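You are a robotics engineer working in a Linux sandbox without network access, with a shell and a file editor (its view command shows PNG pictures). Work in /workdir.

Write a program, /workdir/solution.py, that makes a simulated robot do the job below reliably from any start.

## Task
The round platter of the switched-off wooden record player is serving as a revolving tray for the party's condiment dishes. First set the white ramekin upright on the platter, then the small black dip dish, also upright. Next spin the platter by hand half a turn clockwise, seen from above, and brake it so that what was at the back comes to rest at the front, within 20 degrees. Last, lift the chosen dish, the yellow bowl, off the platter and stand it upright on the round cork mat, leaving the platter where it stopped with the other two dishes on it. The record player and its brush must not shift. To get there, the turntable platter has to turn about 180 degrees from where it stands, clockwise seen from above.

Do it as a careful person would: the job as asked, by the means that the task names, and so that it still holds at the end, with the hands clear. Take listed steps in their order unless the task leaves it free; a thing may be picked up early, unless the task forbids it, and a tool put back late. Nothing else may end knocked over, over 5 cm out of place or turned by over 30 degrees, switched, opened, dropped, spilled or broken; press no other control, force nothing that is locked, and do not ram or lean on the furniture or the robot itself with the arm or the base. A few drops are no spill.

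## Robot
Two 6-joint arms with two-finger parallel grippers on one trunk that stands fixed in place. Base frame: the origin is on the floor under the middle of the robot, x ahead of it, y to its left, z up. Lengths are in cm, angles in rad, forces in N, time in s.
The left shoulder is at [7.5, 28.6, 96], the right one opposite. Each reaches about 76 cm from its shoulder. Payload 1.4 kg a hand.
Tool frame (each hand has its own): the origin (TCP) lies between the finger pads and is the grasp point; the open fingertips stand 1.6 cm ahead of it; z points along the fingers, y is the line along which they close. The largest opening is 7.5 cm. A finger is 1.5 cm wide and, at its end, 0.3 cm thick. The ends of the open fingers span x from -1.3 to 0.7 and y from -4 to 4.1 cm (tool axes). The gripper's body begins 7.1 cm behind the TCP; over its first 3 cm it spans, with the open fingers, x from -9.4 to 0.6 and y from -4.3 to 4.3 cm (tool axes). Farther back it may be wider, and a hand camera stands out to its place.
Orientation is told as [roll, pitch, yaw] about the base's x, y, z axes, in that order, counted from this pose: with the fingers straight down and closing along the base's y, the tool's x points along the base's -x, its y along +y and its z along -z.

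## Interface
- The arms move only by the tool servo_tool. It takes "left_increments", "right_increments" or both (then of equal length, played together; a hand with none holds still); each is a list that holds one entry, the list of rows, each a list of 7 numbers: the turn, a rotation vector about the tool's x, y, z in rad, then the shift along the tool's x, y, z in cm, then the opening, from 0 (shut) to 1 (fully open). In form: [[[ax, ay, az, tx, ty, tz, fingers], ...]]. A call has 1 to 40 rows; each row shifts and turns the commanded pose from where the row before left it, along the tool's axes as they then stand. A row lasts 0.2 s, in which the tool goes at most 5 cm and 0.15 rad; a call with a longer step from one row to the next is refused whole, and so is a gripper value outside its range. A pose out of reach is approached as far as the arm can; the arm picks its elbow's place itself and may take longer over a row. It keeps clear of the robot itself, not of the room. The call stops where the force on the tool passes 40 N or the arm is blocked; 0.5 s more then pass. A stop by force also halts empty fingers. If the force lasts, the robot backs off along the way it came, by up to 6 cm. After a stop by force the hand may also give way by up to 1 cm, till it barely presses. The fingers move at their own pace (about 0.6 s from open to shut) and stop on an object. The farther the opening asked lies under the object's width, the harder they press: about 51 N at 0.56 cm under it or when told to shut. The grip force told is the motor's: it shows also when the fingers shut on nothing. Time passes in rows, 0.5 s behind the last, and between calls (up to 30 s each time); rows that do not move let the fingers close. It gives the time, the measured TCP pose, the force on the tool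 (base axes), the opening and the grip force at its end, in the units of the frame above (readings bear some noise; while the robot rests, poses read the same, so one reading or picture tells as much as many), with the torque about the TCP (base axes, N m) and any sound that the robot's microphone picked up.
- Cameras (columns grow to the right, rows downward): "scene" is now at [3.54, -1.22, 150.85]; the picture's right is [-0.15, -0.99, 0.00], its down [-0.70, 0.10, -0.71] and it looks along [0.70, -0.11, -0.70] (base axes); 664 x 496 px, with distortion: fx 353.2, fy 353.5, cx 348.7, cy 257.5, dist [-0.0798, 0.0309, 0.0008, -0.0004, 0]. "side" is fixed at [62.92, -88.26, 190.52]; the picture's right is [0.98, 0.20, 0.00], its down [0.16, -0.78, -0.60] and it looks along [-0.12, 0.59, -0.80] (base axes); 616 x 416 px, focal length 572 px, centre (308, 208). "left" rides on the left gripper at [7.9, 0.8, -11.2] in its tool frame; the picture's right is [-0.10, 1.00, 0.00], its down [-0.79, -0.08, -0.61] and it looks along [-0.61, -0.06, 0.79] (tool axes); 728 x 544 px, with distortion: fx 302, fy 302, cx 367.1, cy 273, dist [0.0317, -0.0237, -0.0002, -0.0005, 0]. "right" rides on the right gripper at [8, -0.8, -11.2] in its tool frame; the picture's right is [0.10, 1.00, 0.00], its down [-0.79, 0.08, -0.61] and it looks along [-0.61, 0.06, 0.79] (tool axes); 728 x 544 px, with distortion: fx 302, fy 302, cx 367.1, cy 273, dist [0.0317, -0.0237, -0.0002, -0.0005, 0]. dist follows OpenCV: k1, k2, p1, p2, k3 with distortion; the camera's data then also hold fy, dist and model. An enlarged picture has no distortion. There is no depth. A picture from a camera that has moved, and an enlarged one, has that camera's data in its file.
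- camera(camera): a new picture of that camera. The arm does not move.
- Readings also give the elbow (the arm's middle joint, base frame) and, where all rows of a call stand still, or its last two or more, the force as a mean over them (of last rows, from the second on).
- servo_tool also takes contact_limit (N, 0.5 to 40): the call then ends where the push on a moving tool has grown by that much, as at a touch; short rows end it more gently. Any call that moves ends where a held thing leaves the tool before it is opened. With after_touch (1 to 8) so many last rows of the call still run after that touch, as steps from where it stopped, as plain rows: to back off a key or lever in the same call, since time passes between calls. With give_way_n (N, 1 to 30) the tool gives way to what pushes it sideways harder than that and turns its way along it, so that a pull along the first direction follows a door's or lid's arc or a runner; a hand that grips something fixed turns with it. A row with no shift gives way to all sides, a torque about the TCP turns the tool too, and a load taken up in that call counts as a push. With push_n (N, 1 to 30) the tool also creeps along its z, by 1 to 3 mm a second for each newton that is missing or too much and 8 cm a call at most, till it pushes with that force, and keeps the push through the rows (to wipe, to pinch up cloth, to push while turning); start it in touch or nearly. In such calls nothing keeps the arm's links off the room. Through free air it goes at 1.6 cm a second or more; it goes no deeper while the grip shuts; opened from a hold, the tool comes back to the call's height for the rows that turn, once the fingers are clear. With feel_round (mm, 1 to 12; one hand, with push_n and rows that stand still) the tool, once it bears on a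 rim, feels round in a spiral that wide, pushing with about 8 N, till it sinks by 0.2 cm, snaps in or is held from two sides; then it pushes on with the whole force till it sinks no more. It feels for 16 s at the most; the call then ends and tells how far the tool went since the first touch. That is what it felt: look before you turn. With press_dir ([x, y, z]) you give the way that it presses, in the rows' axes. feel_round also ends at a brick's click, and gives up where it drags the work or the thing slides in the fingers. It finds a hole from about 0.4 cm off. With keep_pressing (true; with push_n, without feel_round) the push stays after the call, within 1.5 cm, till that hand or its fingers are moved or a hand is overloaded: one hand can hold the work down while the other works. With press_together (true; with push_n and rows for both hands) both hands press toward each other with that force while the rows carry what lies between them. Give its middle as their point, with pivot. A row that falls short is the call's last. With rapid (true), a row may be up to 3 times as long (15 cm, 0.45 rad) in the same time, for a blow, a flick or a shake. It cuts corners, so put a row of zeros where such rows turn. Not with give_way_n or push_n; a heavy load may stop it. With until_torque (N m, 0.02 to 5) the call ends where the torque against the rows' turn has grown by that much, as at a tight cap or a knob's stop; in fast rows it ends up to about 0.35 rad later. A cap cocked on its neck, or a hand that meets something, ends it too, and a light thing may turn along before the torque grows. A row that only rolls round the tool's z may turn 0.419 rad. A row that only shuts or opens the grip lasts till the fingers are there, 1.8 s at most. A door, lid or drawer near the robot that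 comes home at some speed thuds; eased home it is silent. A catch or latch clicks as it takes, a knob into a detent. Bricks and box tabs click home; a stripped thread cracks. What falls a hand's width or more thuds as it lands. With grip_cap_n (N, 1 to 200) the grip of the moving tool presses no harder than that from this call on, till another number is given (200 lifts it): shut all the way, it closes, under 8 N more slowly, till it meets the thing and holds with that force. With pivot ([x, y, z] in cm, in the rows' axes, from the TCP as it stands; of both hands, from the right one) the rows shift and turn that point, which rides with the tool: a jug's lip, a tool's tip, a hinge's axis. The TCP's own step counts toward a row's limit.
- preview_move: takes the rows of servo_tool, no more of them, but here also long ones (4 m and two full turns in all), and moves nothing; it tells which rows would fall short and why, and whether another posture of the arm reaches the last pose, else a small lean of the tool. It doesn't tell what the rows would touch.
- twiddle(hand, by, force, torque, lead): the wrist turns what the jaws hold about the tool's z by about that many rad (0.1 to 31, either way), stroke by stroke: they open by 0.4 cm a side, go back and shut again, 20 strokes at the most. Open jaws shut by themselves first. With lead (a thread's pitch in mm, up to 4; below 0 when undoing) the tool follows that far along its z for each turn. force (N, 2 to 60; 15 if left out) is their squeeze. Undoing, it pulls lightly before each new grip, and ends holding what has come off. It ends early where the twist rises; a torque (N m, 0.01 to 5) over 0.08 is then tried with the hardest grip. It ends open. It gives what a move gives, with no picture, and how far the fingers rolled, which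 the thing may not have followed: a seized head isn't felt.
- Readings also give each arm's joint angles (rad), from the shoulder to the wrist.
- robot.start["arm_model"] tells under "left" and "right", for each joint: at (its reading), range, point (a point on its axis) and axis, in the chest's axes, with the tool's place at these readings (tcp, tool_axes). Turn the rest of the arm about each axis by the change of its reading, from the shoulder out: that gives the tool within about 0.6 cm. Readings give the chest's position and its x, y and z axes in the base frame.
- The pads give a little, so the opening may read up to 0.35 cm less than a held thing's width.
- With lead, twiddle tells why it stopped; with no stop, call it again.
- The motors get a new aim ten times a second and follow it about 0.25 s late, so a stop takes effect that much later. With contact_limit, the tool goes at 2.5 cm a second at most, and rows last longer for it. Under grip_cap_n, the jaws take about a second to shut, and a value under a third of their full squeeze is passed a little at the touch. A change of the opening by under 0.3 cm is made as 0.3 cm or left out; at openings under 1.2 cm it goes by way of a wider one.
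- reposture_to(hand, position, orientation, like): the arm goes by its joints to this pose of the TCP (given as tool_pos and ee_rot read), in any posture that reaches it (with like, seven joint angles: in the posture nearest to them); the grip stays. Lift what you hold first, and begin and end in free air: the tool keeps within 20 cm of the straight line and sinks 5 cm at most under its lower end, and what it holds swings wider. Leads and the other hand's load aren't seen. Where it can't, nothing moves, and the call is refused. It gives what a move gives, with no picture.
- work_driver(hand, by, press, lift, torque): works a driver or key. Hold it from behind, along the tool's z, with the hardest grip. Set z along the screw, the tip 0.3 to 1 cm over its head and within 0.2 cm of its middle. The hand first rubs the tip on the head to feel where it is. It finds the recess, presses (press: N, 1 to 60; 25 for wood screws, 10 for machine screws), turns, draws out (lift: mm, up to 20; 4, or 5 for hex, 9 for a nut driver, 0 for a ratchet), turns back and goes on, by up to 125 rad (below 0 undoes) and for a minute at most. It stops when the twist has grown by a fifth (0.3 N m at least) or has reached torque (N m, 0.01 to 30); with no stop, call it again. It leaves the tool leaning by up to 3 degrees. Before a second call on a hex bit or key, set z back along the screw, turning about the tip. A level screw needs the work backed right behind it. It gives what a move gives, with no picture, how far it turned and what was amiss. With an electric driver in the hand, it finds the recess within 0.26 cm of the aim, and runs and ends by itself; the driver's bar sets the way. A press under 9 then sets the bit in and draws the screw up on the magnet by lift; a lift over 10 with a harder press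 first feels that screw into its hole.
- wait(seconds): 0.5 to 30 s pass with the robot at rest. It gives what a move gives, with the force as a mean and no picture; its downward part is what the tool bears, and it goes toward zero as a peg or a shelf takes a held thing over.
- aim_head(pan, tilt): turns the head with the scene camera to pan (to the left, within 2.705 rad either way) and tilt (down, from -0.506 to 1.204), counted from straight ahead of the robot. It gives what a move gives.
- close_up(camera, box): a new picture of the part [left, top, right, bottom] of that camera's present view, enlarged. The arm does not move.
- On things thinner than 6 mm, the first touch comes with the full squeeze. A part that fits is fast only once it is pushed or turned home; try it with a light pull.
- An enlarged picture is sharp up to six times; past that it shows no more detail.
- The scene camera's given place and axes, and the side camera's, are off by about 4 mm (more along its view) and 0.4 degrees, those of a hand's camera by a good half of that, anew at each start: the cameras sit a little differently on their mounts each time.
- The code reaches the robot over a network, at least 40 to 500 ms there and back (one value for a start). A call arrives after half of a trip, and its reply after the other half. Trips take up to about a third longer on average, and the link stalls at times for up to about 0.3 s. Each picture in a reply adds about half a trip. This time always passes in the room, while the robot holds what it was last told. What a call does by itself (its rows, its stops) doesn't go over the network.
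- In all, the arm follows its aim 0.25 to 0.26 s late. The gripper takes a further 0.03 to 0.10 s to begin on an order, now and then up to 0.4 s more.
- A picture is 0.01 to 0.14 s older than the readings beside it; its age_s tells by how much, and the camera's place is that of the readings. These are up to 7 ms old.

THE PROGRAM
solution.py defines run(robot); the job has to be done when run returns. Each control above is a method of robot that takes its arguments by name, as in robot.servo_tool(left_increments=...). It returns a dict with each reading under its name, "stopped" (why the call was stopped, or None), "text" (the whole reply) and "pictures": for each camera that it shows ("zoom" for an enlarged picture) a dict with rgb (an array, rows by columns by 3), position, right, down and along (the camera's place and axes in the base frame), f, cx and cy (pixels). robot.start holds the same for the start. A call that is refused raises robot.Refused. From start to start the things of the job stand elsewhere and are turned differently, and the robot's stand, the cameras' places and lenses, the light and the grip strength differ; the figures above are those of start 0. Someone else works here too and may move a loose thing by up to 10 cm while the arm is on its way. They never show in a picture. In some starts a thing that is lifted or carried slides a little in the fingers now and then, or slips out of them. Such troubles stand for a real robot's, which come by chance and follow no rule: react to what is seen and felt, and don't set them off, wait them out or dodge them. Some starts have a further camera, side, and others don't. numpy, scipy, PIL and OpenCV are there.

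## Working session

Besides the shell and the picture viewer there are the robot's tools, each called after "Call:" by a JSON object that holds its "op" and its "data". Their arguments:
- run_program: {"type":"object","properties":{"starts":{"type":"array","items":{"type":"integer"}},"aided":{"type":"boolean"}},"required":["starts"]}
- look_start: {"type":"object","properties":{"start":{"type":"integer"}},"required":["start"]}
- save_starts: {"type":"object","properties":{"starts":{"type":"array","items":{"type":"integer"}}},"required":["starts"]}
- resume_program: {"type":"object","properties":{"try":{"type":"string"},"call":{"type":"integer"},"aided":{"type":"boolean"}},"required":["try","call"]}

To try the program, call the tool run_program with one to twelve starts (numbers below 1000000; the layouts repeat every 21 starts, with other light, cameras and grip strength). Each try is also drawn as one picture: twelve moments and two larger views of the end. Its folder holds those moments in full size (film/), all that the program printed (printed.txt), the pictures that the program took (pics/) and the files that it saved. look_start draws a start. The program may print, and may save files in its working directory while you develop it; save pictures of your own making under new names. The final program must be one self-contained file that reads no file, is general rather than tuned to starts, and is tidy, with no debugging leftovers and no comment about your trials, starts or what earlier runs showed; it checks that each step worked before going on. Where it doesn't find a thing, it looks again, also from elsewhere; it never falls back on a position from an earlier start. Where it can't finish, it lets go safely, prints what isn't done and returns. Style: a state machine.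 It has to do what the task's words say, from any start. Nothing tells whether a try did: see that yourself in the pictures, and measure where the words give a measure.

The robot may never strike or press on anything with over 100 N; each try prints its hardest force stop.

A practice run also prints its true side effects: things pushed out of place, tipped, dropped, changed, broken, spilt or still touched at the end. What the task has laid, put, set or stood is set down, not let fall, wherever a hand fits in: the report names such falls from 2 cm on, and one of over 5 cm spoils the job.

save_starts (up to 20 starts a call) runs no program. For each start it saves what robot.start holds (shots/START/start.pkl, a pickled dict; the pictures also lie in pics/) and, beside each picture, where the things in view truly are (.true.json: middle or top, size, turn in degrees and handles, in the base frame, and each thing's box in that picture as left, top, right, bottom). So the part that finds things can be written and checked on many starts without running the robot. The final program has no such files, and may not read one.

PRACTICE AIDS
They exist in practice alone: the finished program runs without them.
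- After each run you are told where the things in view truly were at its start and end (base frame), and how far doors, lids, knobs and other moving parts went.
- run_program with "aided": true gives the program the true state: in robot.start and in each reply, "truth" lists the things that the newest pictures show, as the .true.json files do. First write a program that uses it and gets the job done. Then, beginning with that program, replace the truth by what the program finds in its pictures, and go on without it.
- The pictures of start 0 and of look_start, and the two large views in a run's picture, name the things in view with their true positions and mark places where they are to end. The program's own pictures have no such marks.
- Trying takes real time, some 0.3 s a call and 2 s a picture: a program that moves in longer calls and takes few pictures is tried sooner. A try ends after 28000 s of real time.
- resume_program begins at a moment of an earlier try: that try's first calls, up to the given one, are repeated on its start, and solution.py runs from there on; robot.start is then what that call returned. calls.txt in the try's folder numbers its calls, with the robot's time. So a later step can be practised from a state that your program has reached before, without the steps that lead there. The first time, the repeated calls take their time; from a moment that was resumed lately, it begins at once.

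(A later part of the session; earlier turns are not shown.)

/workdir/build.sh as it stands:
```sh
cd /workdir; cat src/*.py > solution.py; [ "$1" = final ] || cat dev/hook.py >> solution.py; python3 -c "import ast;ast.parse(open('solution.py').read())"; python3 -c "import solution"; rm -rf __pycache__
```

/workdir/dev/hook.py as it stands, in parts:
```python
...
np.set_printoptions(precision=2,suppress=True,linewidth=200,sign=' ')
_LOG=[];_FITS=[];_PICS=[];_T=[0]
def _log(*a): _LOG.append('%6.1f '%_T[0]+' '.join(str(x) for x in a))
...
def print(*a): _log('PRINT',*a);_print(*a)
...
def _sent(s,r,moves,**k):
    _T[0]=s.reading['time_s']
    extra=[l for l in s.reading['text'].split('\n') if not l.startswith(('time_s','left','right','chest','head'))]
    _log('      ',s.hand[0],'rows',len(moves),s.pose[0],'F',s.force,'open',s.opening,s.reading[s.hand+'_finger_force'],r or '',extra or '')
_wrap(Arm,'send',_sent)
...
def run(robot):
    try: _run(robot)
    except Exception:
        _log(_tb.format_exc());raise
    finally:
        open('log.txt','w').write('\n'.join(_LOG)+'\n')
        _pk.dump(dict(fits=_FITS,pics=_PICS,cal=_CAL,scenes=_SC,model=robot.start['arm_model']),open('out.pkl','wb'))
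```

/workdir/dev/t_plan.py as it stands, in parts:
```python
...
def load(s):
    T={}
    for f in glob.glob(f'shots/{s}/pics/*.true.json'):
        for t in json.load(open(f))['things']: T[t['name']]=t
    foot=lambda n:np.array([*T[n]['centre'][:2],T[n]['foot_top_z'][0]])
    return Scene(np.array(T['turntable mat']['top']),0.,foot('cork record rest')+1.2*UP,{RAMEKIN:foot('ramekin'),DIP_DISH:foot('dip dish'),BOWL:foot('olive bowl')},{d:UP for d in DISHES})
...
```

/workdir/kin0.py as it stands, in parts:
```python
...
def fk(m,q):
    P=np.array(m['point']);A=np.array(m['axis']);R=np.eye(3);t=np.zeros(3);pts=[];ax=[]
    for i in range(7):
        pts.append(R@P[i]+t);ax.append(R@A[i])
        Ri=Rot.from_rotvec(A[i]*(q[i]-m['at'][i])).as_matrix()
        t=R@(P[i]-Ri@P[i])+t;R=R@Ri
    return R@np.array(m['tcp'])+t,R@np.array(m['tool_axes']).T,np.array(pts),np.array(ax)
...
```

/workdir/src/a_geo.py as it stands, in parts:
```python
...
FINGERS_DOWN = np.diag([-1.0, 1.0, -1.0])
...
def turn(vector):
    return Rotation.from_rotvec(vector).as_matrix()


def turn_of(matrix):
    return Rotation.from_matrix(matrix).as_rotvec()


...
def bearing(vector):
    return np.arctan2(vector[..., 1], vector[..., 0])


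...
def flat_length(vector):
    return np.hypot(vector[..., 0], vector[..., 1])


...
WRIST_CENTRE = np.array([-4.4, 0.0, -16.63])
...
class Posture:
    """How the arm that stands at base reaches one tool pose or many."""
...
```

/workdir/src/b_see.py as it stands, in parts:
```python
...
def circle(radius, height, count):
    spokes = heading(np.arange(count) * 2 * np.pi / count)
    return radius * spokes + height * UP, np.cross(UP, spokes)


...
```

View /tmp/s.png

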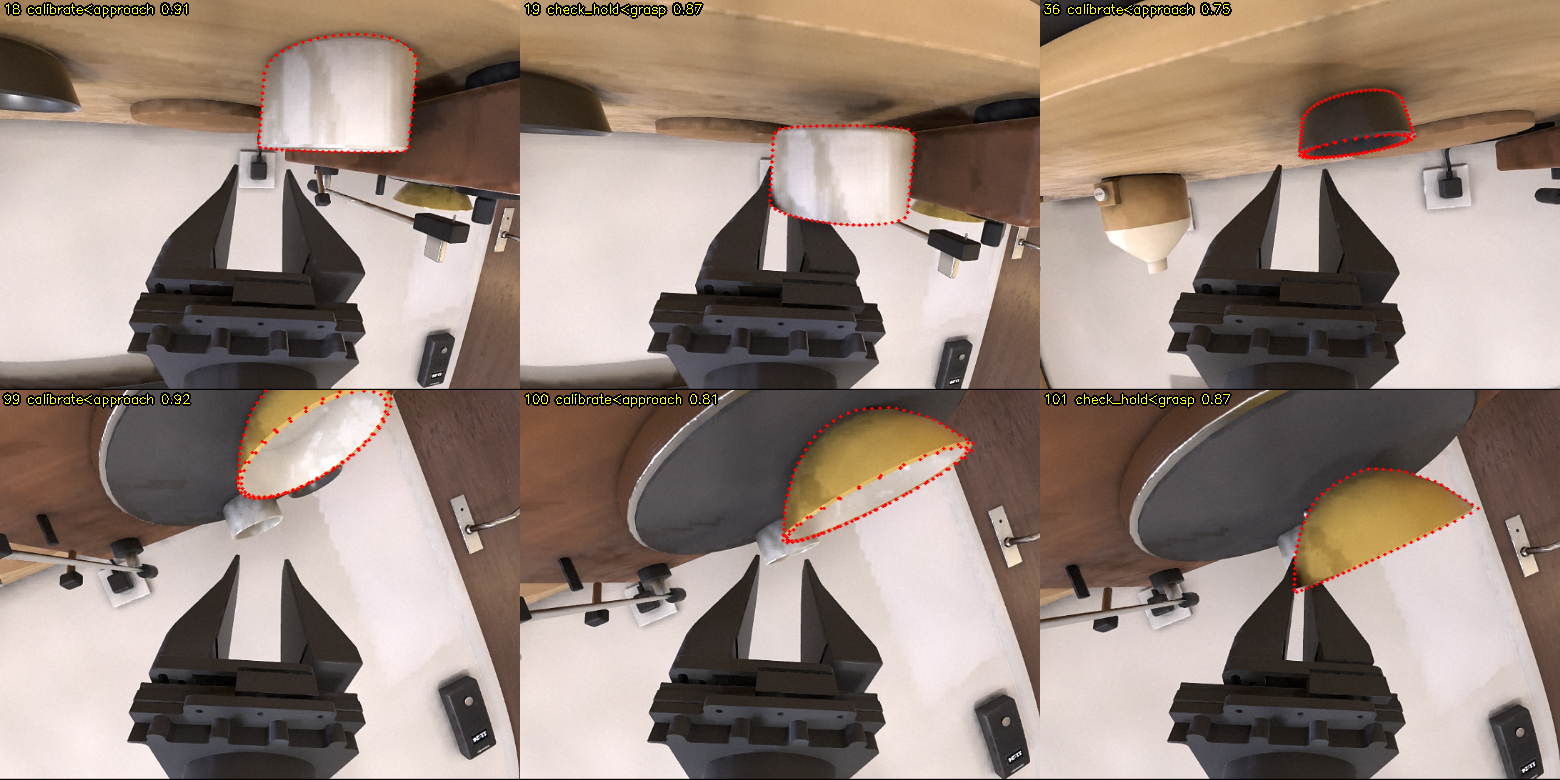

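```bash
cd /workdir && ls runs/009_start0 && head -c 1200 runs/009_start0/calls.txt && python3 -c "
import pickle
s=pickle.load(open('shots/0/start.pkl','rb'))
import pprint;pprint.pprint(s['arm_model'],width=200,compact=True)"; cat kin0.py | head -40; nproc; df -h . | tail -1
```

```text
calls.txt
film
film.png
log.txt
out.pkl
pics
printed.txt
solution.py
1 4.1 s servo_tool
2 7.5 s servo_tool
3 8.8 s aim_head
4 9.1 s camera
5 9.7 s close_up
6 12.6 s aim_head
7 12.8 s camera
8 13.2 s close_up
9 13.8 s close_up
10 26.1 s servo_tool
11 26.3 s camera
12 29.2 s servo_tool
13 30.1 s servo_tool
14 30.4 s camera
15 33.6 s servo_tool
16 35.1 s servo_tool
17 37.3 s servo_tool
18 38.4 s servo_tool
19 38.6 s camera
20 45.8 s servo_tool
21 46.1 s camera
22 49.0 s servo_tool
23 50.4 s servo_tool
24 51.7 s servo_tool
25 53.1 s servo_tool
26 54.0 s servo_tool
27 56.2 s servo_tool
28 58.8 s servo_tool
29 65.2 s servo_tool
30 65.5 s close_up
31 66.1 s close_up
32 76.2 s servo_tool
33 76.5 s camera
34 79.4 s servo_tool
35 80.4 s servo_tool
36 80.7 s camera
37 82.3 s servo_tool
38 84.5 s servo_tool
39 86.1 s servo_tool
40 88.2 s servo_tool
41 89.2 s servo_tool
42 89.5 s camera
43 97.4 s servo_tool
44 97.7 s camera
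45 100.8 s servo_tool
46 102.2 s servo_tool
47 103.5 s servo_tool
48 104.9 s servo_tool
49 106.3 s servo_tool
50 107.2 s servo_tool
51 108.6 s servo_tool
52 111.2 s servo_tool
53 117.0 s servo_tool
54 117.3 s close_up
55 117.9 s close_up
56 127.7 s servo_tool
57 128.0 s camera
58 132.0 s servo_tool
59 134.2 s servo_tool
60 135.6 s servo_tool
{'left': {'at': [0.74875, 0.25203, 0.0, 1.50273, 1.3823, 1.5776, 0.7456],
          'axis': [[0.0, 0.0, -1.0], [0.6807, 0.7326, 0.0], [0.0, 0.0, 0.0], [0.6807, 0.7326, 0.0], [0.6807, 0.7326, 0.0], [0.7326, -0.6807, 0.0044], [-0.0079, -0.002, 1.0]],
          'point': [[6.0, 30.0, -4.09], [7.46, 28.64, 0.0], [7.46, 28.64, 0.0], [12.29, 24.16, 25.57], [30.74, 7.01, 26.98], [33.65, 4.3, 19.6], [30.79, 7.0, 16.05]],
          'range': [[-2.58309, 3.01942], [-1.53589, 2.05949], [0.0, 0.0], [0.03491, 3.05433], [-1.53589, 1.53589], [0.03491, 3.10669], [-2.05949, 2.05949]],
          'slides': [False, False, False, False, False, False, False],
          'tcp': [26.49, 7.04, 2.92],
          'tool_axes': [[-1.0, 0.0031, -0.0079], [0.0031, 1.0, 0.002], [0.0079, 0.002, -1.0]]},
 'right': {'at': [0.26267, 0.20438, 0.0, 1.56259, 1.37061, 1.56364, 0.26302],
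           'axis': [[0.0, 0.0, 1.0], [-0.2597, 0.9657, 0.0], [0.0, 0.0, 0.0], [-0.2597, 0.9657, 0.0], [-0.2597, 0.9657, 0.0], [-0.9657, -0.2597, -0.0039], [0.002, 0.0079, -1.0]],
           'point': [[6.0, -30.0, -4.09], [7.93, -29.48, 0.0], [7.93, -29.48, 0.0], [13.11, -28.09, 25.85], [37.44, -21.54, 26.96], [41.29, -20.51, 19.57], [37.48, -21.51, 16.03]],
           'range': [[-2.58309, 3.01942], [-1.53589, 2.05949], [0.0, 0.0], [0.03491, 3.05433], [-1.53589, 1.53589], [0.03491, 3.10669], [-2.05949, 2.05949]],
           'slides': [False, False, False, False, False, False, False],
           'tcp': [33.1, -21.41, 2.92],
           'tool_axes': [[-1.0, 0.0004, -0.002], [0.0004, 1.0, 0.0079], [0.002, 0.0079, -1.0]]}}
import pickle,numpy as np
from scipy.spatial.transform import Rotation as Rot
np.set_printoptions(precision=3,suppress=True)
def fk(m,q):
    P=np.array(m['point']);A=np.array(m['axis']);R=np.eye(3);t=np.zeros(3);pts=[];ax=[]
    for i in range(7):
        pts.append(R@P[i]+t);ax.append(R@A[i])
        Ri=Rot.from_rotvec(A[i]*(q[i]-m['at'][i])).as_matrix()
        t=R@(P[i]-Ri@P[i])+t;R=R@Ri
    return R@np.array(m['tcp'])+t,R@np.array(m['tool_axes']).T,np.array(pts),np.array(ax)
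if __name__=='__main__':
  for s in [0,4]:
    d=pickle.load(open(f'shots/{s}/start.pkl','rb'))
    for h in ['left','right']:
        m=d['arm_model'][h]
        print(h,d[h+'_ee_rot'],m['at'])
        p,R,pts,ax=fk(m,[0,0,0,0,0,np.pi/2,0])
        print(p);print(R);print(np.c_[pts,ax])
2
/dev/vda        252G  2.0G   80G   3% /
```

```bash
cd /workdir && python3 - <<'EOF'
s=open('dev/hook.py').read()
s=s.replace("    _T[0]=s.reading['time_s']\n","    _T[0]=s.reading['time_s']\n    _RAW.append(dict(hand=s.hand,moves=np.array(moves),stack=[f.name for f in _tb.extract_stack() if not f.name.startswith(('_','<','run'))],reading={k:v for k,v in s.reading.items() if k!='pictures'},opts=k))\n")
s=s.replace("_LOG=[];","_RAW=[];_LOG=[];")
s=s.replace("model=robot.start['arm_model'])","raw=_RAW,start={k:v for k,v in robot.start.items() if k!='pictures'})")
open('dev/hook.py','w').write(s)
EOF
sh build.sh
```

```text
(no output)
```

Call:
{"op": "run_program", "data": {"starts": [7,8,9,10]}}

```text
start 7: the program ran to its end; ended at 310 s after 156 calls; force stops 0; side effects: none; picture: runs/010_start7/film.png
truly, at the start (base frame, cm): ramekin middle [52.0, -12.0, 76.1], turned 90.0 degrees; turntable mat top [63.0, 19.5, 81.8], turned 90.0 degrees; dip dish middle [50.6, -23.6, 75.2], turned -99.0 degrees; turntable platter middle [63.0, 19.5, 81.0], turned to -0.0 degrees (shut 0.0, open 360.0); olive bowl middle [70.5, 17.0, 84.0], turned 90.0 degrees; cork record rest middle [70.0, -18.0, 74.6], turned 90.0 degrees; record brush middle [50.4, 43.4, 76.1], turned -29.0 degrees; record player middle [63.0, 15.0, 78.4], turned -90.0 degrees; record speed dial middle [50.5, -1.5, 80.9], turned to 0.0 degrees (shut 0.0, open 120.0); cue lever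 middle [67.3, -4.5, 83.9], turned to 59.9 degrees (shut 0.0, open 60.0); tone arm middle [69.3, -0.5, 84.5], turned to 0.0 degrees (shut 0.0, open 28.0)
truly, at the end (base frame, cm): ramekin middle [65.5, 11.5, 83.9], turned -6.0 degrees; turntable mat top [63.0, 19.5, 81.8], turned -73.0 degrees; dip dish middle [67.3, 26.9, 83.0], turned 106.0 degrees; turntable platter middle [63.0, 19.5, 81.0], turned to 163.0 degrees (shut 0.0, open 360.0); olive bowl middle [70.8, -17.6, 77.4], turned -117.0 degrees; cork record rest middle [70.0, -18.0, 74.6], turned 90.0 degrees; record brush middle [50.4, 43.4, 76.1], turned -29.0 degrees; record player middle [63.0, 15.0, 78.4], turned -90.0 degrees
truly, parts that move: turntable platter turns from 0 (shut) to 360 (open) degrees: -0 at the start, -0 to 181.7 on the way, 163 at the end; record speed dial turns from 0 (shut) to 120 (open) degrees: 0 at the start, 0 to 0 on the way, 0 at the end; cue lever turns from 0 (shut) to 60 (open) degrees: 59.9 at the start, 59.3 to 59.9 on the way, 59.3 at the end; tone arm turns from 0 (shut) to 28 (open) degrees: 0 at the start, 0 to 0 on the way, 0 at the end; arm lift slides from 0 (shut) to 8 (open) mm: 8 at the start, 7.9 to 8 on the way, 7.9 at the end; sideboard top drawer slides from 0 (shut) to 288 (open) mm: 0 at the start, 0 to 0 on the way, 0 at the end; sideboard third drawer slides from 0 (shut) to 288 (open) mm: 0 at the start, 0 to 0 on the way, 0 at the end; diffuser key slides from 0 (shut) to 3 (open) mm: -0 at the start, -0 to -0 on the way, -0 at the end
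CARRY: the left arm was stopped: stopped in row 6 (left hand): the held thing left the tool; the commanded pose is now the measured one
Done; the platter has turned 162 degrees.

start 8: the program ran to its end; ended at 263 s after 120 calls; force stops 0; side effects: none; picture: runs/010_start8/film.png
truly, at the start (base frame, cm): ramekin middle [49.6, -27.3, 76.1], turned -148.0 degrees; turntable mat top [63.0, 14.5, 81.8], turned 90.0 degrees; dip dish middle [56.7, -40.5, 75.2], turned -79.0 degrees; turntable platter middle [63.0, 14.5, 81.0], turned to -0.0 degrees (shut 0.0, open 360.0); olive bowl middle [70.5, 12.0, 84.0], turned 90.0 degrees; cork record rest middle [70.0, -23.0, 74.6], turned 90.0 degrees; record brush middle [58.1, 38.7, 76.1], turned -37.0 degrees; record player middle [63.0, 10.0, 78.4], turned -90.0 degrees; record speed dial middle [50.5, -6.5, 80.9], turned to 0.0 degrees (shut 0.0, open 120.0)
truly, at the end (base frame, cm): ramekin middle [71.1, 15.3, 83.9], turned 76.0 degrees; turntable mat top [63.0, 14.5, 81.8], turned -71.0 degrees; dip dish middle [63.7, 22.1, 83.0], turned 126.0 degrees; turntable platter middle [63.0, 14.5, 81.0], turned to 160.7 degrees (shut 0.0, open 360.0); olive bowl middle [71.0, -22.7, 77.4], turned -112.0 degrees; cork record rest middle [70.0, -23.0, 74.6], turned 90.0 degrees; record brush middle [58.1, 38.7, 76.1], turned -37.0 degrees; record player middle [63.0, 10.0, 78.4], turned -90.0 degrees
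truly, parts that move: turntable platter turns from 0 (shut) to 360 (open) degrees: -0 at the start, -9 to 176.4 on the way, 160.7 at the end; record speed dial turns from 0 (shut) to 120 (open) degrees: 0 at the start, 0 to 0 on the way, 0 at the end; sideboard top drawer slides from 0 (shut) to 288 (open) mm: 0 at the start, 0 to 0 on the way, 0 at the end; cue lever turns from 0 (shut) to 60 (open) degrees: 59.9 at the start, 59.3 to 59.9 on the way, 59.3 at the end; tone arm turns from 0 (shut) to 28 (open) degrees: 0 at the start, 0 to 0 on the way, 0 at the end; arm lift slides from 0 (shut) to 8 (open) mm: 8 at the start, 7.9 to 8 on the way, 7.9 at the end; diffuser key slides from 0 (shut) to 3 (open) mm: -0 at the start, -0 to -0 on the way, -0 at the end; sideboard third drawer slides from 0 (shut) to 288 (open) mm: 0 at the start, 0 to 0 on the way, 0 at the end
Done; the platter has turned 161 degrees.

start 9: the program ran to its end; ended at 228 s after 113 calls; force stops 0; side effects: none; picture: runs/010_start9/film.png
truly, at the start (base frame, cm): ramekin middle [50.7, -13.2, 76.1], turned -175.0 degrees; turntable mat top [63.0, 19.5, 81.8], turned 90.0 degrees; dip dish middle [49.7, -26.1, 75.2], turned 115.0 degrees; turntable platter middle [63.0, 19.5, 81.0], turned to -0.0 degrees (shut 0.0, open 360.0); olive bowl middle [70.5, 17.0, 84.0], turned 90.0 degrees; cork record rest middle [71.6, -23.4, 74.6], turned -32.0 degrees; record brush middle [57.4, 43.8, 76.1], turned 20.0 degrees; record player middle [63.0, 15.0, 78.4], turned -90.0 degrees; record speed dial middle [50.5, -1.5, 80.9], turned to 0.0 degrees (shut 0.0, open 120.0); cue lever middle [67.3, -4.5, 83.9], turned to 59.9 degrees (shut 0.0, open 60.0); tone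 arm middle [69.3, -0.5, 84.5], turned to 0.0 degrees (shut 0.0, open 28.0)
truly, at the end (base frame, cm): ramekin middle [64.6, 11.4, 83.9], turned 74.0 degrees; turntable mat top [63.0, 19.5, 81.8], turned -75.0 degrees; dip dish middle [67.3, 25.8, 83.0], turned -29.0 degrees; turntable platter middle [63.0, 19.5, 81.0], turned to 165.3 degrees (shut 0.0, open 360.0); olive bowl middle [72.4, -23.4, 77.4], turned -116.0 degrees; cork record rest middle [71.6, -23.4, 74.6], turned -32.0 degrees; record brush middle [57.4, 43.8, 76.1], turned 20.0 degrees; record player middle [63.0, 15.0, 78.4], turned -90.0 degrees
truly, parts that move: turntable platter turns from 0 (shut) to 360 (open) degrees: -0 at the start, -2.9 to 184.2 on the way, 165.3 at the end; record speed dial turns from 0 (shut) to 120 (open) degrees: 0 at the start, 0 to 0 on the way, 0 at the end; cue lever turns from 0 (shut) to 60 (open) degrees: 59.9 at the start, 59.4 to 59.9 on the way, 59.4 at the end; tone arm turns from 0 (shut) to 28 (open) degrees: 0 at the start, 0 to 0 on the way, 0 at the end; arm lift slides from 0 (shut) to 8 (open) mm: 8 at the start, 7.9 to 8 on the way, 7.9 at the end; sideboard top drawer slides from 0 (shut) to 288 (open) mm: 0 at the start, 0 to 0 on the way, 0 at the end; sideboard third drawer slides from 0 (shut) to 288 (open) mm: 0 at the start, 0 to 0 on the way, 0 at the end; diffuser key slides from 0 (shut) to 3 (open) mm: -0 at the start, -0 to -0 on the way, -0 at the end
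Done; the platter has turned 164 degrees.

start 10: the program ran to its end; ended at 243 s after 112 calls; force stops 0; side effects: none; picture: runs/010_start10/film.png
truly, at the start (base frame, cm): ramekin middle [52.0, -12.0, 76.1], turned 90.0 degrees; turntable mat top [63.0, 19.5, 81.8], turned 90.0 degrees; dip dish middle [52.2, -25.2, 75.2], turned -46.0 degrees; turntable platter middle [63.0, 19.5, 81.0], turned to -0.0 degrees (shut 0.0, open 360.0); olive bowl middle [70.5, 17.0, 84.0], turned 90.0 degrees; cork record rest middle [70.6, -28.0, 74.6], turned 100.0 degrees; record brush middle [63.9, 43.3, 76.1], turned 179.0 degrees; record player middle [63.0, 15.0, 78.4], turned -90.0 degrees; record speed dial middle [50.5, -1.5, 80.9], turned to 0.0 degrees (shut 0.0, open 120.0); cue lever middle [67.3, -4.5, 83.9], turned to 59.9 degrees (shut 0.0, open 60.0); tone arm middle [69.3, -0.5, 84.5], turned to 0.0 degrees (shut 0.0, open 28.0)
truly, at the end (base frame, cm): ramekin middle [64.9, 11.4, 83.9], turned -42.0 degrees; turntable mat top [63.0, 19.5, 81.8], turned -75.0 degrees; dip dish middle [66.9, 26.3, 83.0], turned 170.0 degrees; turntable platter middle [63.0, 19.5, 81.0], turned to 165.0 degrees (shut 0.0, open 360.0); olive bowl middle [71.5, -27.7, 77.4], turned -119.0 degrees; cork record rest middle [70.6, -28.0, 74.6], turned 100.0 degrees; record brush middle [63.9, 43.3, 76.1], turned 179.0 degrees; record player middle [63.0, 15.0, 78.4], turned -90.0 degrees
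truly, parts that move: turntable platter turns from 0 (shut) to 360 (open) degrees: -0 at the start, -0 to 177.3 on the way, 165 at the end; record speed dial turns from 0 (shut) to 120 (open) degrees: 0 at the start, 0 to 0 on the way, 0 at the end; cue lever turns from 0 (shut) to 60 (open) degrees: 59.9 at the start, 59.4 to 59.9 on the way, 59.4 at the end; tone arm turns from 0 (shut) to 28 (open) degrees: 0 at the start, 0 to 0 on the way, 0 at the end; arm lift slides from 0 (shut) to 8 (open) mm: 8 at the start, 7.9 to 8 on the way, 7.9 at the end; sideboard top drawer slides from 0 (shut) to 288 (open) mm: 0 at the start, 0 to 0 on the way, 0 at the end; sideboard third drawer slides from 0 (shut) to 288 (open) mm: 0 at the start, 0 to 0 on the way, 0 at the end; diffuser key slides from 0 (shut) to 3 (open) mm: -0 at the start, -0 to -0 on the way, -0 at the end
Done; the platter has turned 164 degrees.
```

```bash
cd /workdir && grep -n -B14 -A16 "held thing left" runs/010_start7/log.txt | head -60 | cut -c1-220; grep -E "LEG|SCENE" runs/010_start7/log.txt | cut -c1-200
```

```text
13-  25.1    fit#17 calibrate<approach sup 0.86 d [-0.65 -0.16 -0.56] rot [-0.29  0.75  0.  ]
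14-  25.1    CAL left True shift [ 0.64  0.16  0.57] twist [ 0.29 -0.75  0.  ]
15-  27.8        l rows 7 [ 49.9  -13.86  81.93] F [-5.1  6.2  1.5] open 3.16 0.0   err [ 0.25 -0.01  0.16] 0.3
16-  28.7        l rows 1 [ 49.92 -13.95  81.97] F [ 7.  -6.  -0.2] open 3.16 0.0   err [ 0.27 -0.1   0.2 ] 0.7
17-  29.5        l rows 1 [ 49.52 -13.85  81.48] F [ 7.6 -8.5 -0.9] open 3.16 0.0   err [-0.13 -0.   -0.29] 0.1
18-  29.5    fit#18 calibrate<approach sup 0.68 d [ 0.   -0.15  0.14] rot [-0.04 -0.34  0.  ]
19-  29.5    CAL left True shift [ 0.64  0.31  0.43] twist [ 0.34 -0.4  -0.  ]
20-  29.5 -> GRASP
21-  32.7        l rows 9 [ 49.38 -13.6   77.57] F [-3.5  4.3  1.1] open 3.16 0.1   err [-0.39  0.15 -0.51] 1.0
22-  33.9        l rows 3 [ 49.8  -13.95  78.06] F [-1.9  1.8  0.1] open 3.16 0.0   err [ 0.03 -0.2  -0.02] 0.5
23-  35.3        l rows 3 [ 49.82 -13.93  78.06] F [-2.6  2.1  0.2] open 0.82 54.4  
24-  37.3        l rows 7 [ 49.62 -13.71  80.52] F [ 2.8 -2.1 -2.4] open 0.27 54.0   err [-0.2   0.22 -0.54] 0.7
25-  37.3    fit#19 check_hold<grasp sup 0.39 d [ 0.64  0.14  0.93] rot [ 0.02 11.28 -0.06]
26-  37.3 -> CARRY
27:  40.4        l rows 34 [ 48.37 -12.38  88.59] F [-2.4  2.6 -0.5] open 0.0 41.6 stopped in row 6 (left hand): the held thing left the tool; the commanded pose is now the measured one ['stopped in row 6 (left hand): th
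28:  40.4 PRINT CARRY: the left arm was stopped: stopped in row 6 (left hand): the held thing left the tool; the commanded pose is now the measured one
29-  41.8        l rows 2 [ 48.38 -12.38  88.61] F [-0.9  1.1  0. ] open 3.2 0.0  
30-  44.5        l rows 10 [ 48.31 -12.3   92.77] F [ 0.3 -0.9 -1.4] open 3.2 0.0   err [-0.07  0.08 -0.84] 0.6
31-  44.5 -> WITHDRAW
32-  50.5        l rows 27 [ 25.02  46.01  99.  ] F [ 3.7  3.7  2.2] open 3.2 0.0   err [-0.11 -0.08 -0.01] 1.6
33-  50.5 -> SURVEY
34-  50.5 SCENE [ 63.51  19.84  82.47] yaw 0.1 mat [ 70.66 -17.54  75.87] bowl [ 70.92  17.25  82.47] 1; ramekin [ 51.41 -11.06  74.67] 0; dish [ 51.16 -23.14  74.67] 1; angle 0.2
35-  50.5 -> CHOOSE
36-  50.5 LEG white ramekin left cost 2.4 side -1 slant 40 take 225 put 262 [ 63.77  27.47  82.47]
37-  50.5 -> APPROACH
38-  64.1        l rows 27 [ 47.03 -12.6   85.19] F [-5.7  6.6  1. ] open 3.2 0.0   err [-0.48 -0.02 -0.8 ] 1.1
39-  64.1    fit#33 calibrate<approach sup 0.89 d [ 0.14  0.31 -0.13] rot [ 0.27  0.15 -0.  ]
40-  64.1    CAL left True shift [ 0.5   0.01  0.56] twist [ 0.07 -0.56  0.  ]
41-  66.5        l rows 5 [ 48.55 -13.84  81.45] F [ 0.3  1.   0.6] open 3.2 0.0   err [-0.14 -0.17 -0.32] 0.6
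42-  67.3        l rows 1 [ 48.92 -13.87  81.49] F [ 0.6 -1.6 -0.4] open 3.2 0.1   err [ 0.23 -0.2  -0.28] 0.4
43-  68.2        l rows 1 [ 48.6  -13.43  81.05] F [ 4.9 -5.  -2.5] open 3.2 0.0   err [-0.09  0.24 -0.72] 0.6
44-  68.2    fit#34 calibrate<approach sup 0.72 d [ 0.09  0.03  0.17] rot [-0.68 -0.09  0.01]
   6.3 SCENE [ 63.51  19.84  82.47] yaw 0.1 mat [ 70.68 -17.52  75.87] bowl [ 70.91  17.23  82.47] 1; ramekin [ 52.69 -11.61  74.67] 1; dish [ 51.17 -23.15  74.67] 1; angle 0.0
   6.3 LEG white ramekin left cost 2.6 side -1 slant 40 take 218 put 262 [ 63.77  27.47  82.47]
  50.5 SCENE [ 63.51  19.84  82.47] yaw 0.1 mat [ 70.66 -17.54  75.87] bowl [ 70.92  17.25  82.47] 1; ramekin [ 51.41 -11.06  74.67] 0; dish [ 51.16 -23.14  74.67] 1; angle 0.2
  50.5 LEG white ramekin left cost 2.4 side -1 slant 40 take 225 put 262 [ 63.77  27.47  82.47]
 102.8 SCENE [ 63.51  19.84  82.47] yaw 0.1 mat [ 70.53 -17.6   75.87] bowl [ 70.59  16.44  82.47] 1; ramekin [ 64.46  28.07  82.47] 1; dish [ 51.2  -23.12  74.67] 0; angle -6.2
 102.8 LEG black dip dish right cost 1.2 side -1 slant 53 take 262 put 285 [ 56.37  14.66  82.47]
 149.9 SCENE [ 63.51  19.84  82.47] yaw 0.1 mat [ 70.68 -17.58  75.87] bowl [ 70.57  16.46  82.47] 0; ramekin [ 64.42  28.09  82.47] 1; dish [ 56.55  14.58  82.47] 2; angle -6.0
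 183.7 SCENE [ 63.51  19.84  82.47] yaw 0.1 mat [ 70.68 -17.54  75.87] bowl [ 62.74  11.87  82.47] 0; ramekin [ 71.77  21.81  82.47] 1; dish [ 56.48  24.34  82.47] 2; angle -76.0
 221.0 SCENE [ 63.51  19.84  82.47] yaw 0.1 mat [ 70.71 -17.52  75.87] bowl [ 55.59  20.67  82.47] 1; ramekin [ 65.17  11.54  82.47] 1; dish [ 68.6   26.54  82.47] 1; angle -168.1
 252.2 SCENE [ 63.51  19.84  82.47] yaw 0.1 mat [ 70.69 -17.57  75.87] bowl [ 55.61  21.25  82.47] 0; ramekin [ 64.59  11.46  82.47] 1; dish [ 69.02  26.15  82.47] 1; angle -172.0
 252.2 LEG yellow bowl right cost 2.1 side -1 slant 53 take 278 put 255 [ 70.69 -17.57  75.87]
 309.2 SCENE [ 63.51  19.84  82.47] yaw 0.1 mat [ 70.55 -17.6   75.87] bowl [ 71.27 -17.11  75.87] 1; ramekin [ 66.11  11.77  82.47] 1; dish [ 67.79  27.04  82.47] 1; angle -161.5
```

View /workdir/runs/010_start7/film.png

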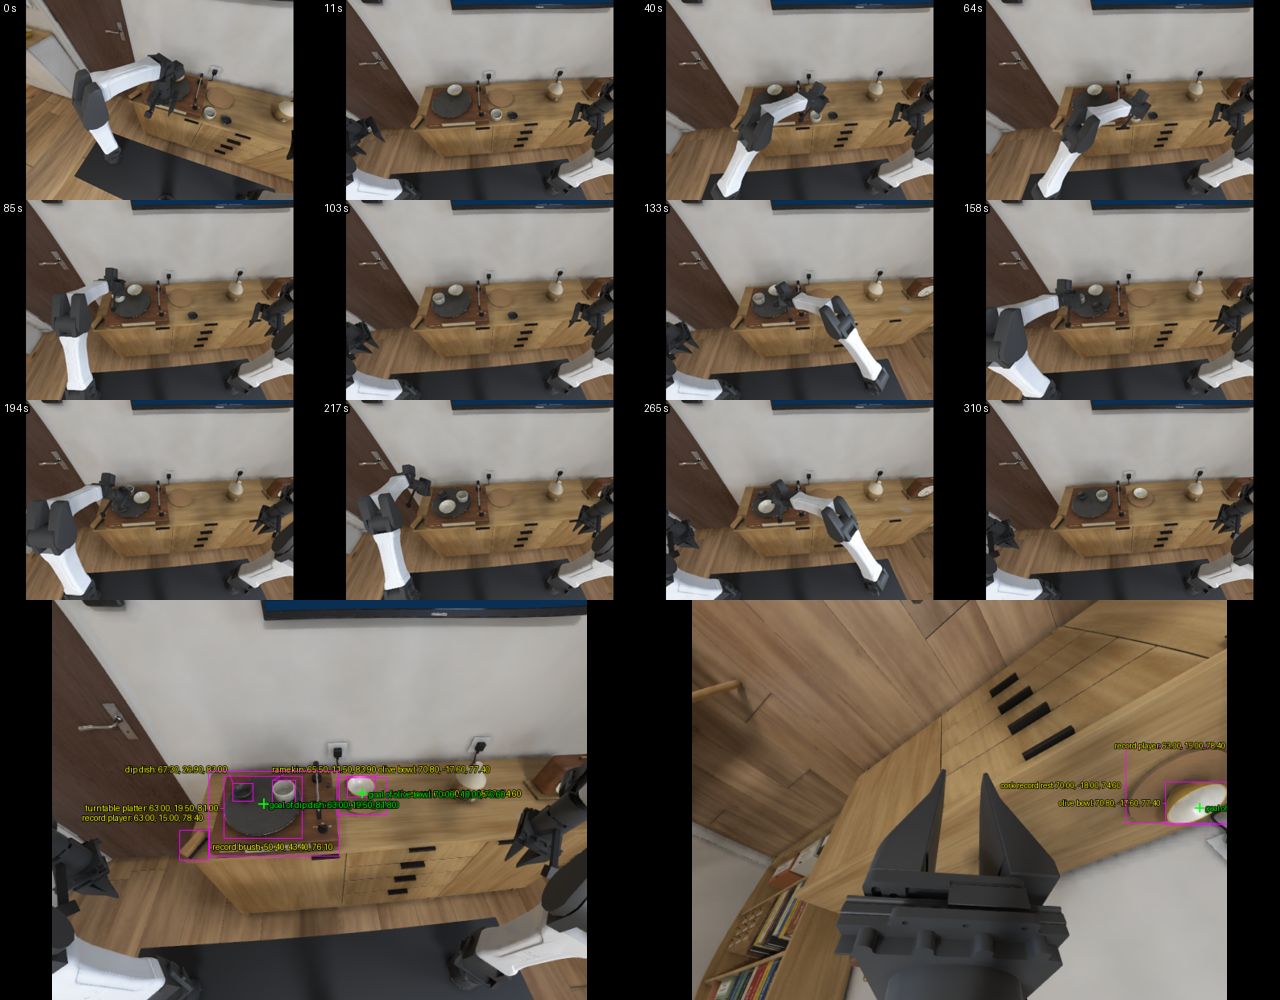

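```bash
cd /workdir && cat > dev/sysid.py <<'EOF'
exec(open('/workdir/dev/lib.py').read())
sys.path.insert(0,'/workdir')
from kin0 import fk
np.set_printoptions(precision=2,suppress=True,linewidth=200,sign=' ')
J6=[0,1,3,4,5,6]
def jac(m,q):
    p,R,pts,ax=fk(m,q)
    return p,R,np.r_[np.cross(ax,p-pts).T/100,ax.T][:,J6]
def ik(m,q,p,R):
    q=np.array(q,float)
    for _ in range(6):
        p0,R0,J=jac(m,q)
        q[J6]+=np.linalg.solve(J,np.r_[(p-p0)/100,turn_of(R@R0.T)])
    return q
def rpose(r,h): return np.array(r[h+'_tool_pos'])-r['chest position'],Rotation.from_euler('xyz',r[h+'_ee_rot']).as_matrix()@FINGERS_DOWN
def load(run):
    o=pickle.load(open(run+'/out.pkl','rb'));st=o['start'];out=[]
    for h in ('left','right'):
        m=st['arm_model'][h];p,R=rpose(st,h);qp=np.array(st[h+'_joint angles']);qcp=qp
        for e in o['raw']:
            if e['hand']!=h: continue
            r=e['reading']
            for mv in e['moves']:
                p=p+R@mv[3:6];R=R@turn(mv[:3])
            if r['stopped']: p,R=rpose(r,h)
            q=np.array(r[h+'_joint angles']);pr,Rr=rpose(r,h);p0,R0,J=jac(m,q)
            qr=ik(m,q,pr,Rr);qc=ik(m,q,p,R)
            out.append(dict(h=h,t=r['time_s'],e=(qc-qr)[J6],dq=(q-qp)[J6],dqc=(qc-qcp)[J6],fkerr=(qr-q)[J6],tau=-J.T@np.r_[r[h+'_wrist_force'],r[h+'_ft_torque']],g=J[2],stack=e['stack'],open=r[h+'_opening'],n=len(e['moves']),q=q[J6]))
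            qp=q;qcp=qc
    return out
if __name__=='__main__':
    import matplotlib;matplotlib.use('Agg')
EOF
python3 -c "import matplotlib" ; cat > /tmp/a.py <<'EOF'
__name__='x'
exec(open('/workdir/dev/sysid.py').read())
for run in ['runs/010_start%d'%s for s in (8,9,10)]:
  d=load(run)
  for h in ('left','right'):
    x=[e for e in d if e['h']==h]
    E=np.array([e['e'] for e in x]);T=np.array([e['tau'] for e in x])
    print(run,h,'fkerr mrad',1e3*np.std([e['fkerr'] for e in x],0))
    K=[];O=[];S=[]
    for j in range(6):
        k,c=np.polyfit(E[:,j],T[:,j],1);K.append(k);O.append(-c/k*1e3);S.append(np.std(T[:,j]-k*E[:,j]-c))
    print('  K',np.array(K),'off',np.array(O),'res',np.array(S))
d=load('runs/010_start9')
for e in sorted(d,key=lambda e:e['t']): print('%5.1f'%e['t'],e['h'][0],'%-22s'%'/'.join(e['stack'][-5:][:2])[:22],'%2d'%e['n'],'e',np.rint(1e3*e['e']).astype(int),'dq',np.clip(np.rint(1e3*e['dq']),-99,99).astype(int))
EOF
python3 /tmp/a.py
```

```text
runs/010_start8 left fkerr mrad [ 0.64  0.86  1.34  1.63  0.96  0.78]
  K [67.29 60.32 95.89 -7.19  9.48  1.38] off [ 0.19  0.89  2.27 -4.85  0.75 17.55] res [ 0.35  0.72  0.81  0.66  0.14  0.09]
runs/010_start8 right fkerr mrad [ 0.72  0.86  1.39  1.25  1.08  0.81]
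  K [ 49.95  38.22  88.33   0.15   5.65   7.54] off [   0.67    4.87    0.5  1654.64   -2.5    -2.19] res [ 0.36  0.81  0.89  0.89  0.17  0.11]
runs/010_start9 left fkerr mrad [ 0.56  0.88  1.62  1.35  1.13  0.97]
  K [57.95 51.97 79.54 -5.72  8.19  6.79] off [ -0.51   1.87   9.9  -60.26  -4.77   4.32] res [ 0.31  1.07  1.31  1.1   0.13  0.07]
runs/010_start9 right fkerr mrad [ 0.63  0.86  1.54  1.46  1.07  0.83]
  K [ 52.78  45.71  87.7    6.52   3.56   9.94] off [-0.61  5.71 -4.52 37.14  5.81 -0.05] res [ 0.35  0.6   0.89  0.8   0.18  0.09]
runs/010_start10 left fkerr mrad [ 0.76  1.    1.76  1.61  1.27  0.88]
  K [86.63 54.18 94.66 -9.71  8.28  4.84] off [  0.97   2.     0.91 -11.15  -9.89   8.32] res [ 0.36  0.75  0.95  0.79  0.14  0.08]
runs/010_start10 right fkerr mrad [ 0.8   0.87  1.1   1.3   1.25  0.85]
  K [ 66.23  39.84  70.   -11.93   4.76   6.98] off [ -0.09  12.22   1.48 -37.79  -1.92  -2.72] res [ 0.34  0.73  1.1   0.91  0.18  0.11]
  3.8 l find_player/move       16 e [-5  5 -7  2 -3 -7] dq [-99 -99  99 -37  -4 -99]
  7.4 r find_player/move       15 e [ -3  14 -17   8   0  -2] dq [-99 -72  82  -1   5 -99]
 27.1 l approach/travel        28 e [  2  20 -21   7  -2  -4] dq [ 99  99 -99 -99 -99 -99]
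 29.8 l approach/settle         7 e [  4  22 -26  19   9  -5] dq [  9  99 -99  61  20 -16]
 30.6 l approach/settle         1 e [ 5  9  1  5 11 -5] dq [  2   4 -11  16   7   0]
 32.1 l grasp/settle            1 e [  3  11  14 -11   6  -8] dq [ 0  5  7 -4  8 -2]
 34.5 l grasp/settle            9 e [ -1  12  10 -15  -1  -5] dq [ -2  60  39 -85   0  -7]
 35.7 l grasp/settle            3 e [ -3 -11   3  -7  -5  -1] dq [  0  -2   7 -14  -1   2]
 36.9 l grasp/settle            3 e [ -2 -25  10 -12  -4   2] dq [ -2   2 -16  16  -4   0]
 38.2 l grasp/set_jaws          3 e [ -3 -19   3  -5  -9   2] dq [ 0 -4  2 -2  5 -2]
 40.2 l grasp/nudge             7 e [ -2 -31 -11  -9  -2   2] dq [ -2 -38 -21  85  -7   0]
 41.0 l grasp/settle            1 e [  0 -31  -3 -23   2   0] dq [  0 -11   1 -14  -1   6]
 48.8 l carry/travel           32 e [ -1  -2  -4 -37  10   1] dq [-99 -99  99 -41  99  99]
 51.2 l set_down/settle         5 e [ -4   4 -18 -22   0  -9] dq [-21  57 -14 -23 -32 -25]
 52.4 l set_down/touch_down     3 e [ -5   5  -4 -19  -4 -11] dq [  0   6  12 -35   0   0]
 53.6 l set_down/touch_down     3 e [ -3 -12   4 -27   2  -9] dq [ -2   0  26 -35  -7  -1]
 54.8 l set_down/touch_down     3 e [ -3 -18  16 -20  -4  -7] dq [  0  -4  20 -40   7  -2]
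 56.0 l set_down/touch_down     3 e [-2 11 11 -7 -6  1] dq [ -2   2  14 -44   4  -9]
 56.8 l set_down/let_go         1 e [-1 -3 -1  8 -3  1] dq [ 0  0 -9 21 -4  0]
 57.9 l set_down/let_go         2 e [-2 -5  1  1 -5 -1] dq [ 0  0  0  9  0  0]
 60.3 l set_down/let_go         9 e [ -1 -28   8  -7   1   2] dq [  2 -75 -99  99  -1   0]
 64.6 l withdraw/travel        18 e [-10 -11   9   0  -6  -6] dq [-99 -99  99  99 -14  96]
 76.0 r approach/travel        14 e [ 8 13  0 -7  7  6] dq [ 99  99  99 -99 -47  99]
 78.8 r approach/settle         7 e [  4  10  -6 -13   4   3] dq [ 28  99 -70 -99  28  10]
 81.4 r grasp/settle            7 e [  3  10 -11   1   1   5] dq [  7  99  -9 -92   7   0]
 82.8 r grasp/set_jaws          3 e [ 4  9 -8  3  5  6] dq [ 0  0 -3  0 -4  0]
 84.8 r grasp/nudge             7 e [  3 -17  -2 -10   1   0] dq [  2 -99   3  99   5   5]
 92.2 r carry/travel           31 e [  0  10 -23  -4   0   2] dq [ 99  99 -99  99  99  99]
 94.7 r set_down/settle         3 e [ -3   9  -1 -24  -8   5] dq [-14  14  70 -99 -44   3]
 95.9 r set_down/touch_down     3 e [ -3   9  -7 -22  -7   5] dq [ -2  14   7 -14   0   0]
 97.1 r set_down/touch_down     3 e [ -3  18 -10 -22 -10   4] dq [  0   8   0 -16  -2   0]
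 98.3 r set_down/touch_down     3 e [ -1  17   6 -17  -4   5] dq [  0   6   5 -26  -1   0]
 99.5 r set_down/touch_down     3 e [ -1  24  10 -13  -3   5] dq [  0   5   0 -21  -2   0]
100.3 r set_down/let_go         1 e [ 0  3 -5 19 -1  6] dq [-1 -2 -3  7  0  0]
101.9 r set_down/let_go         2 e [-2  1 -1 18 -3  5] dq [ 1  0  0 -2  0  0]
104.3 r set_down/let_go         9 e [ -1 -14 -19  18   0   2] dq [ -8 -68 -88  99  -7   0]
110.5 r withdraw/travel        28 e [-2 -3 -1  7  0 -2] dq [-99 -99  99  99 -99 -99]
120.8 l spin/travel            22 e [ 2  2 10 -8  0  1] dq [ 99  99 -99 -99 -63 -36]
123.8 l spin/settle             5 e [ 4 14 -1  5  4  5] dq [  3  30  72 -92   2  10]
125.7 l spin/settle             7 e [ 2 13 10 -5  7  3] dq [  4  35  66 -91   3   7]
126.9 l spin/touch_down         3 e [-1 11 11 -9  5  0] dq [  0   9  17 -21   0  -2]
128.1 l spin/touch_down         3 e [ 0 22  6  4  3 -1] dq [ -2   3   2 -24   0   0]
129.3 l spin/touch_down         3 e [ 1 21 27  3 -3  0] dq [ -2   7   0 -33   7   0]
130.5 l spin/nudge              3 e [ 2 28 30 11 -6  0] dq [ -2   5   9 -42   2  -1]
136.7 l spin/move              28 e [-3 23  5 22  2 -2] dq [-99 -99  99 -99  16 -16]
137.9 l spin/hold_still         3 e [-4 23  6 20  0 -3] dq [ 0  0  0  0  0  0]
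140.5 l spin/nudge             10 e [ -2 -19  -4   2   2  -1] dq [  0 -99 -99  99   0   0]
144.1 l withdraw/travel        15 e [ -5 -12   8   3   3  -1] dq [-99 -99   2  99  36  56]
153.2 l spin/travel            19 e [ 3  7 -3 -8 -5 -6] dq [ 99  99 -99 -99 -99 -99]
156.9 l spin/settle             5 e [  4   8  16 -19  -5  -1] dq [ 16  33  93 -99 -24  -1]
158.9 l spin/settle             7 e [  1   7  19 -21  -7   1] dq [  4  58  57 -99   0   0]
160.1 l spin/touch_down         3 e [  1  18  15 -11  -5   1] dq [ -2   5  13 -30  -2   0]
161.4 l spin/touch_down         3 e [  3  23  26 -14  -3  -1] dq [ -4   2   8 -27  -2   0]
162.6 l spin/touch_down         3 e [  6  33  26 -10  -2  -2] dq [ -3   3   7 -30  -3   0]
163.8 l spin/nudge              3 e [10 44 23 15 -6 -2] dq [ -4   6  13 -63   5   1]
167.6 l spin/move              16 e [-3 39 20 46 24  5] dq [-52  99 -99  99  -9   9]
168.8 l spin/hold_still         3 e [-3 39 21 45 24  5] dq [ 0  0  0  0  0  0]
171.4 l spin/nudge             10 e [ 3  3 10 -3  8  1] dq [ -4  19 -99  99  16   7]
175.7 l withdraw/travel        18 e [ -7 -12   7   6   4   1] dq [-99 -99  99  99  99  99]
188.1 r approach/travel        28 e [  1  17 -19   2  -2   5] dq [ 99  99 -99 -99  99  99]
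190.4 r approach/settle         5 e [ -4  15 -12  -7  -5   3] dq [-12  99 -84 -62 -20   3]
191.2 r approach/settle         1 e [-2 -4  1 -4 -4 -1] dq [ -7  -1   6 -19  -3   2]
192.0 r approach/settle         1 e [ 0 -9 -8  9 -1 -2] dq [ 0  0 15  2 -2  0]
193.6 r grasp/settle            1 e [  3  21 -18  11   5  -3] dq [  2   3 -29   0   7 -11]
194.8 r grasp/settle            3 e [  5  23 -17   8  11  -3] dq [ 2 12 -4  3  0  0]
197.2 r grasp/settle            9 e [  5  18 -20   4   5   6] dq [ 20  86 -38 -43  26   2]
198.0 r grasp/settle            1 e [  3   0 -16  10  -2  12] dq [ 2  0 -4  5  0  2]
198.8 r grasp/settle            1 e [ 3 -5 -6  7 -1  8] dq [-2  0  0  0 -5 10]
200.2 r grasp/set_jaws          3 e [ 1 -4 -5 25  3  0] dq [  2   0   0 -17  -5   9]
202.1 r grasp/nudge             7 e [  2 -30 -22  -8  -1   3] dq [ -2  -7 -55  99   5  -3]
203.3 r grasp/settle            3 e [  1 -31 -15 -28  -4   2] dq [  2 -30  22 -21   4  -9]
211.2 r carry/travel           33 e [  6   2 -15 -44  -2  15] dq [-99 -14  99 -99 -99 -99]
213.7 r set_down/settle         5 e [  5  -3  -1 -39  -3   8] dq [  7   0  94 -99  63 -11]
214.4 r set_down/settle         1 e [  4 -11  -2 -29  -4  11] dq [ -1  -2  19  -2  -2 -10]
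215.2 r set_down/settle         1 e [  3 -20  -4 -22  -6  11] dq [ 0  0  0  2  0  1]
216.4 r set_down/touch_down     3 e [  3   3 -17 -37  -5  10] dq [ 0 20 -7 -9  0  0]
217.6 r set_down/touch_down     3 e [  4  12 -19 -26  -3  11] dq [  0  12  -7 -19   0   0]
218.9 r set_down/touch_down     3 e [  2  17 -18 -26  -6  11] dq [  1  10  -7 -21   2   0]
219.7 r set_down/let_go         1 e [  2 -10 -12  -4  -7  11] dq [-1  0 -1  0  0  0]
220.9 r set_down/let_go         2 e [  2 -10 -11  -3  -8  10] dq [ 0  0  0 -2  0  2]
223.2 r set_down/let_go         9 e [ -2 -16 -13   8  -6   2] dq [-21 -99  15  99 -24  -5]
228.0 r withdraw/travel        20 e [ 2 -9  5  9  2 -1] dq [-99 -99  99  99  99 -99]Traceback (most recent call last):
  File "<string>", line 1, in <module>
    import matplotlib
ModuleNotFoundError: No module named 'matplotlib'
```

```bash
cd /workdir && cat > dev/sysid.py <<'EOF'
exec(open('/workdir/dev/lib.py').read())
def rpose(r,h): return np.array(r[h+'_tool_pos']),Rotation.from_euler('xyz',r[h+'_ee_rot']).as_matrix()@FINGERS_DOWN
def ang(base,p,R):
    P=Posture(base,p,R);w=p+R@WRIST_CENTRE
    lev=np.array([flat_length(w-x) for x in P.lifting_pivots]);lev[2]=flat_length(p-P.lifting_pivots[2])
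    return np.r_[bearing(w-base),P.lifting_joints,P.swing,P.roll],lev,P.stretch,np.array([flat_length(p-x) for x in P.lifting_pivots])
def load(run):
    o=pickle.load(open(run+'/out.pkl','rb'));st=o['start'];out=[]
    for h in ('left','right'):
        j=np.array(st['arm_model'][h]['point'])+st['chest position'];base=np.array([j[0,0],j[0,1],j[1,2]])
        p,R=rpose(st,h);qp=ang(base,p,R)[0]
        for e in o['raw']:
            if e['hand']!=h: continue
            r=e['reading'];Q=[ang(base,p,R)[0]]
            for mv in e['moves']:
                p=p+R@mv[3:6];R=R@turn(mv[:3]);Q.append(ang(base,p,R)[0])
            if r['stopped']: p,R=rpose(r,h);continue
            q,lev,st_,tl=ang(base,*rpose(r,h))
            out.append(dict(h=h,t=r['time_s'],e=Q[-1]-q,dq=q-qp,last=Q[-1]-Q[max(-4,-len(Q))],lev=lev,tl=tl,stretch=st_,stack=e['stack'],open=r[h+'_opening'],n=len(e['moves']),q=q))
            qp=q
    return out
EOF
cat > /tmp/a.py <<'EOF'
exec(open('/workdir/dev/sysid.py').read())
W=500;im=np.full((2*400,3*W,3),255,np.uint8)
cols=[(255,0,0),(255,160,0),(0,0,255),(0,160,255),(0,150,0),(0,230,0),(150,0,150),(255,0,255)]
k=0
for run in ['runs/010_start%d'%s for s in (7,8,9,10)]:
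  d=load(run)
  for h in ('left','right'):
    x=[e for e in d if e['h']==h and e['n']>=5 and not 0.1<e['open']<1.5 and not (e['stack'][-4:-2]==['spin','move'])and 'spin/move/follow' not in '/'.join(e['stack'])]
    for j in range(6):
        ox,oy=(j%3)*W,(j//3)*400
        for v in range(-30,31,10): cv2.line(im,(ox,oy+200-5*v),(ox+W-20,oy+200-5*v),(200,200,200) if v else (0,0,0))
        for e in x:
            if abs(e['last'][j])>0.004:
                X=e['lev'][j-1]*8 if j in(1,2) else e['lev'][2]*18 if j==3 else (e['stretch']-20)*14
                cv2.circle(im,(ox+int(X),oy+200-int(5e3*e['e'][j])),4,cols[k],-1 if e['last'][j]>0 else 1)
    k+=1
cv2.imwrite('/tmp/s.png',im)
EOF
python3 /tmp/a.py
```

```text
(no output)
```

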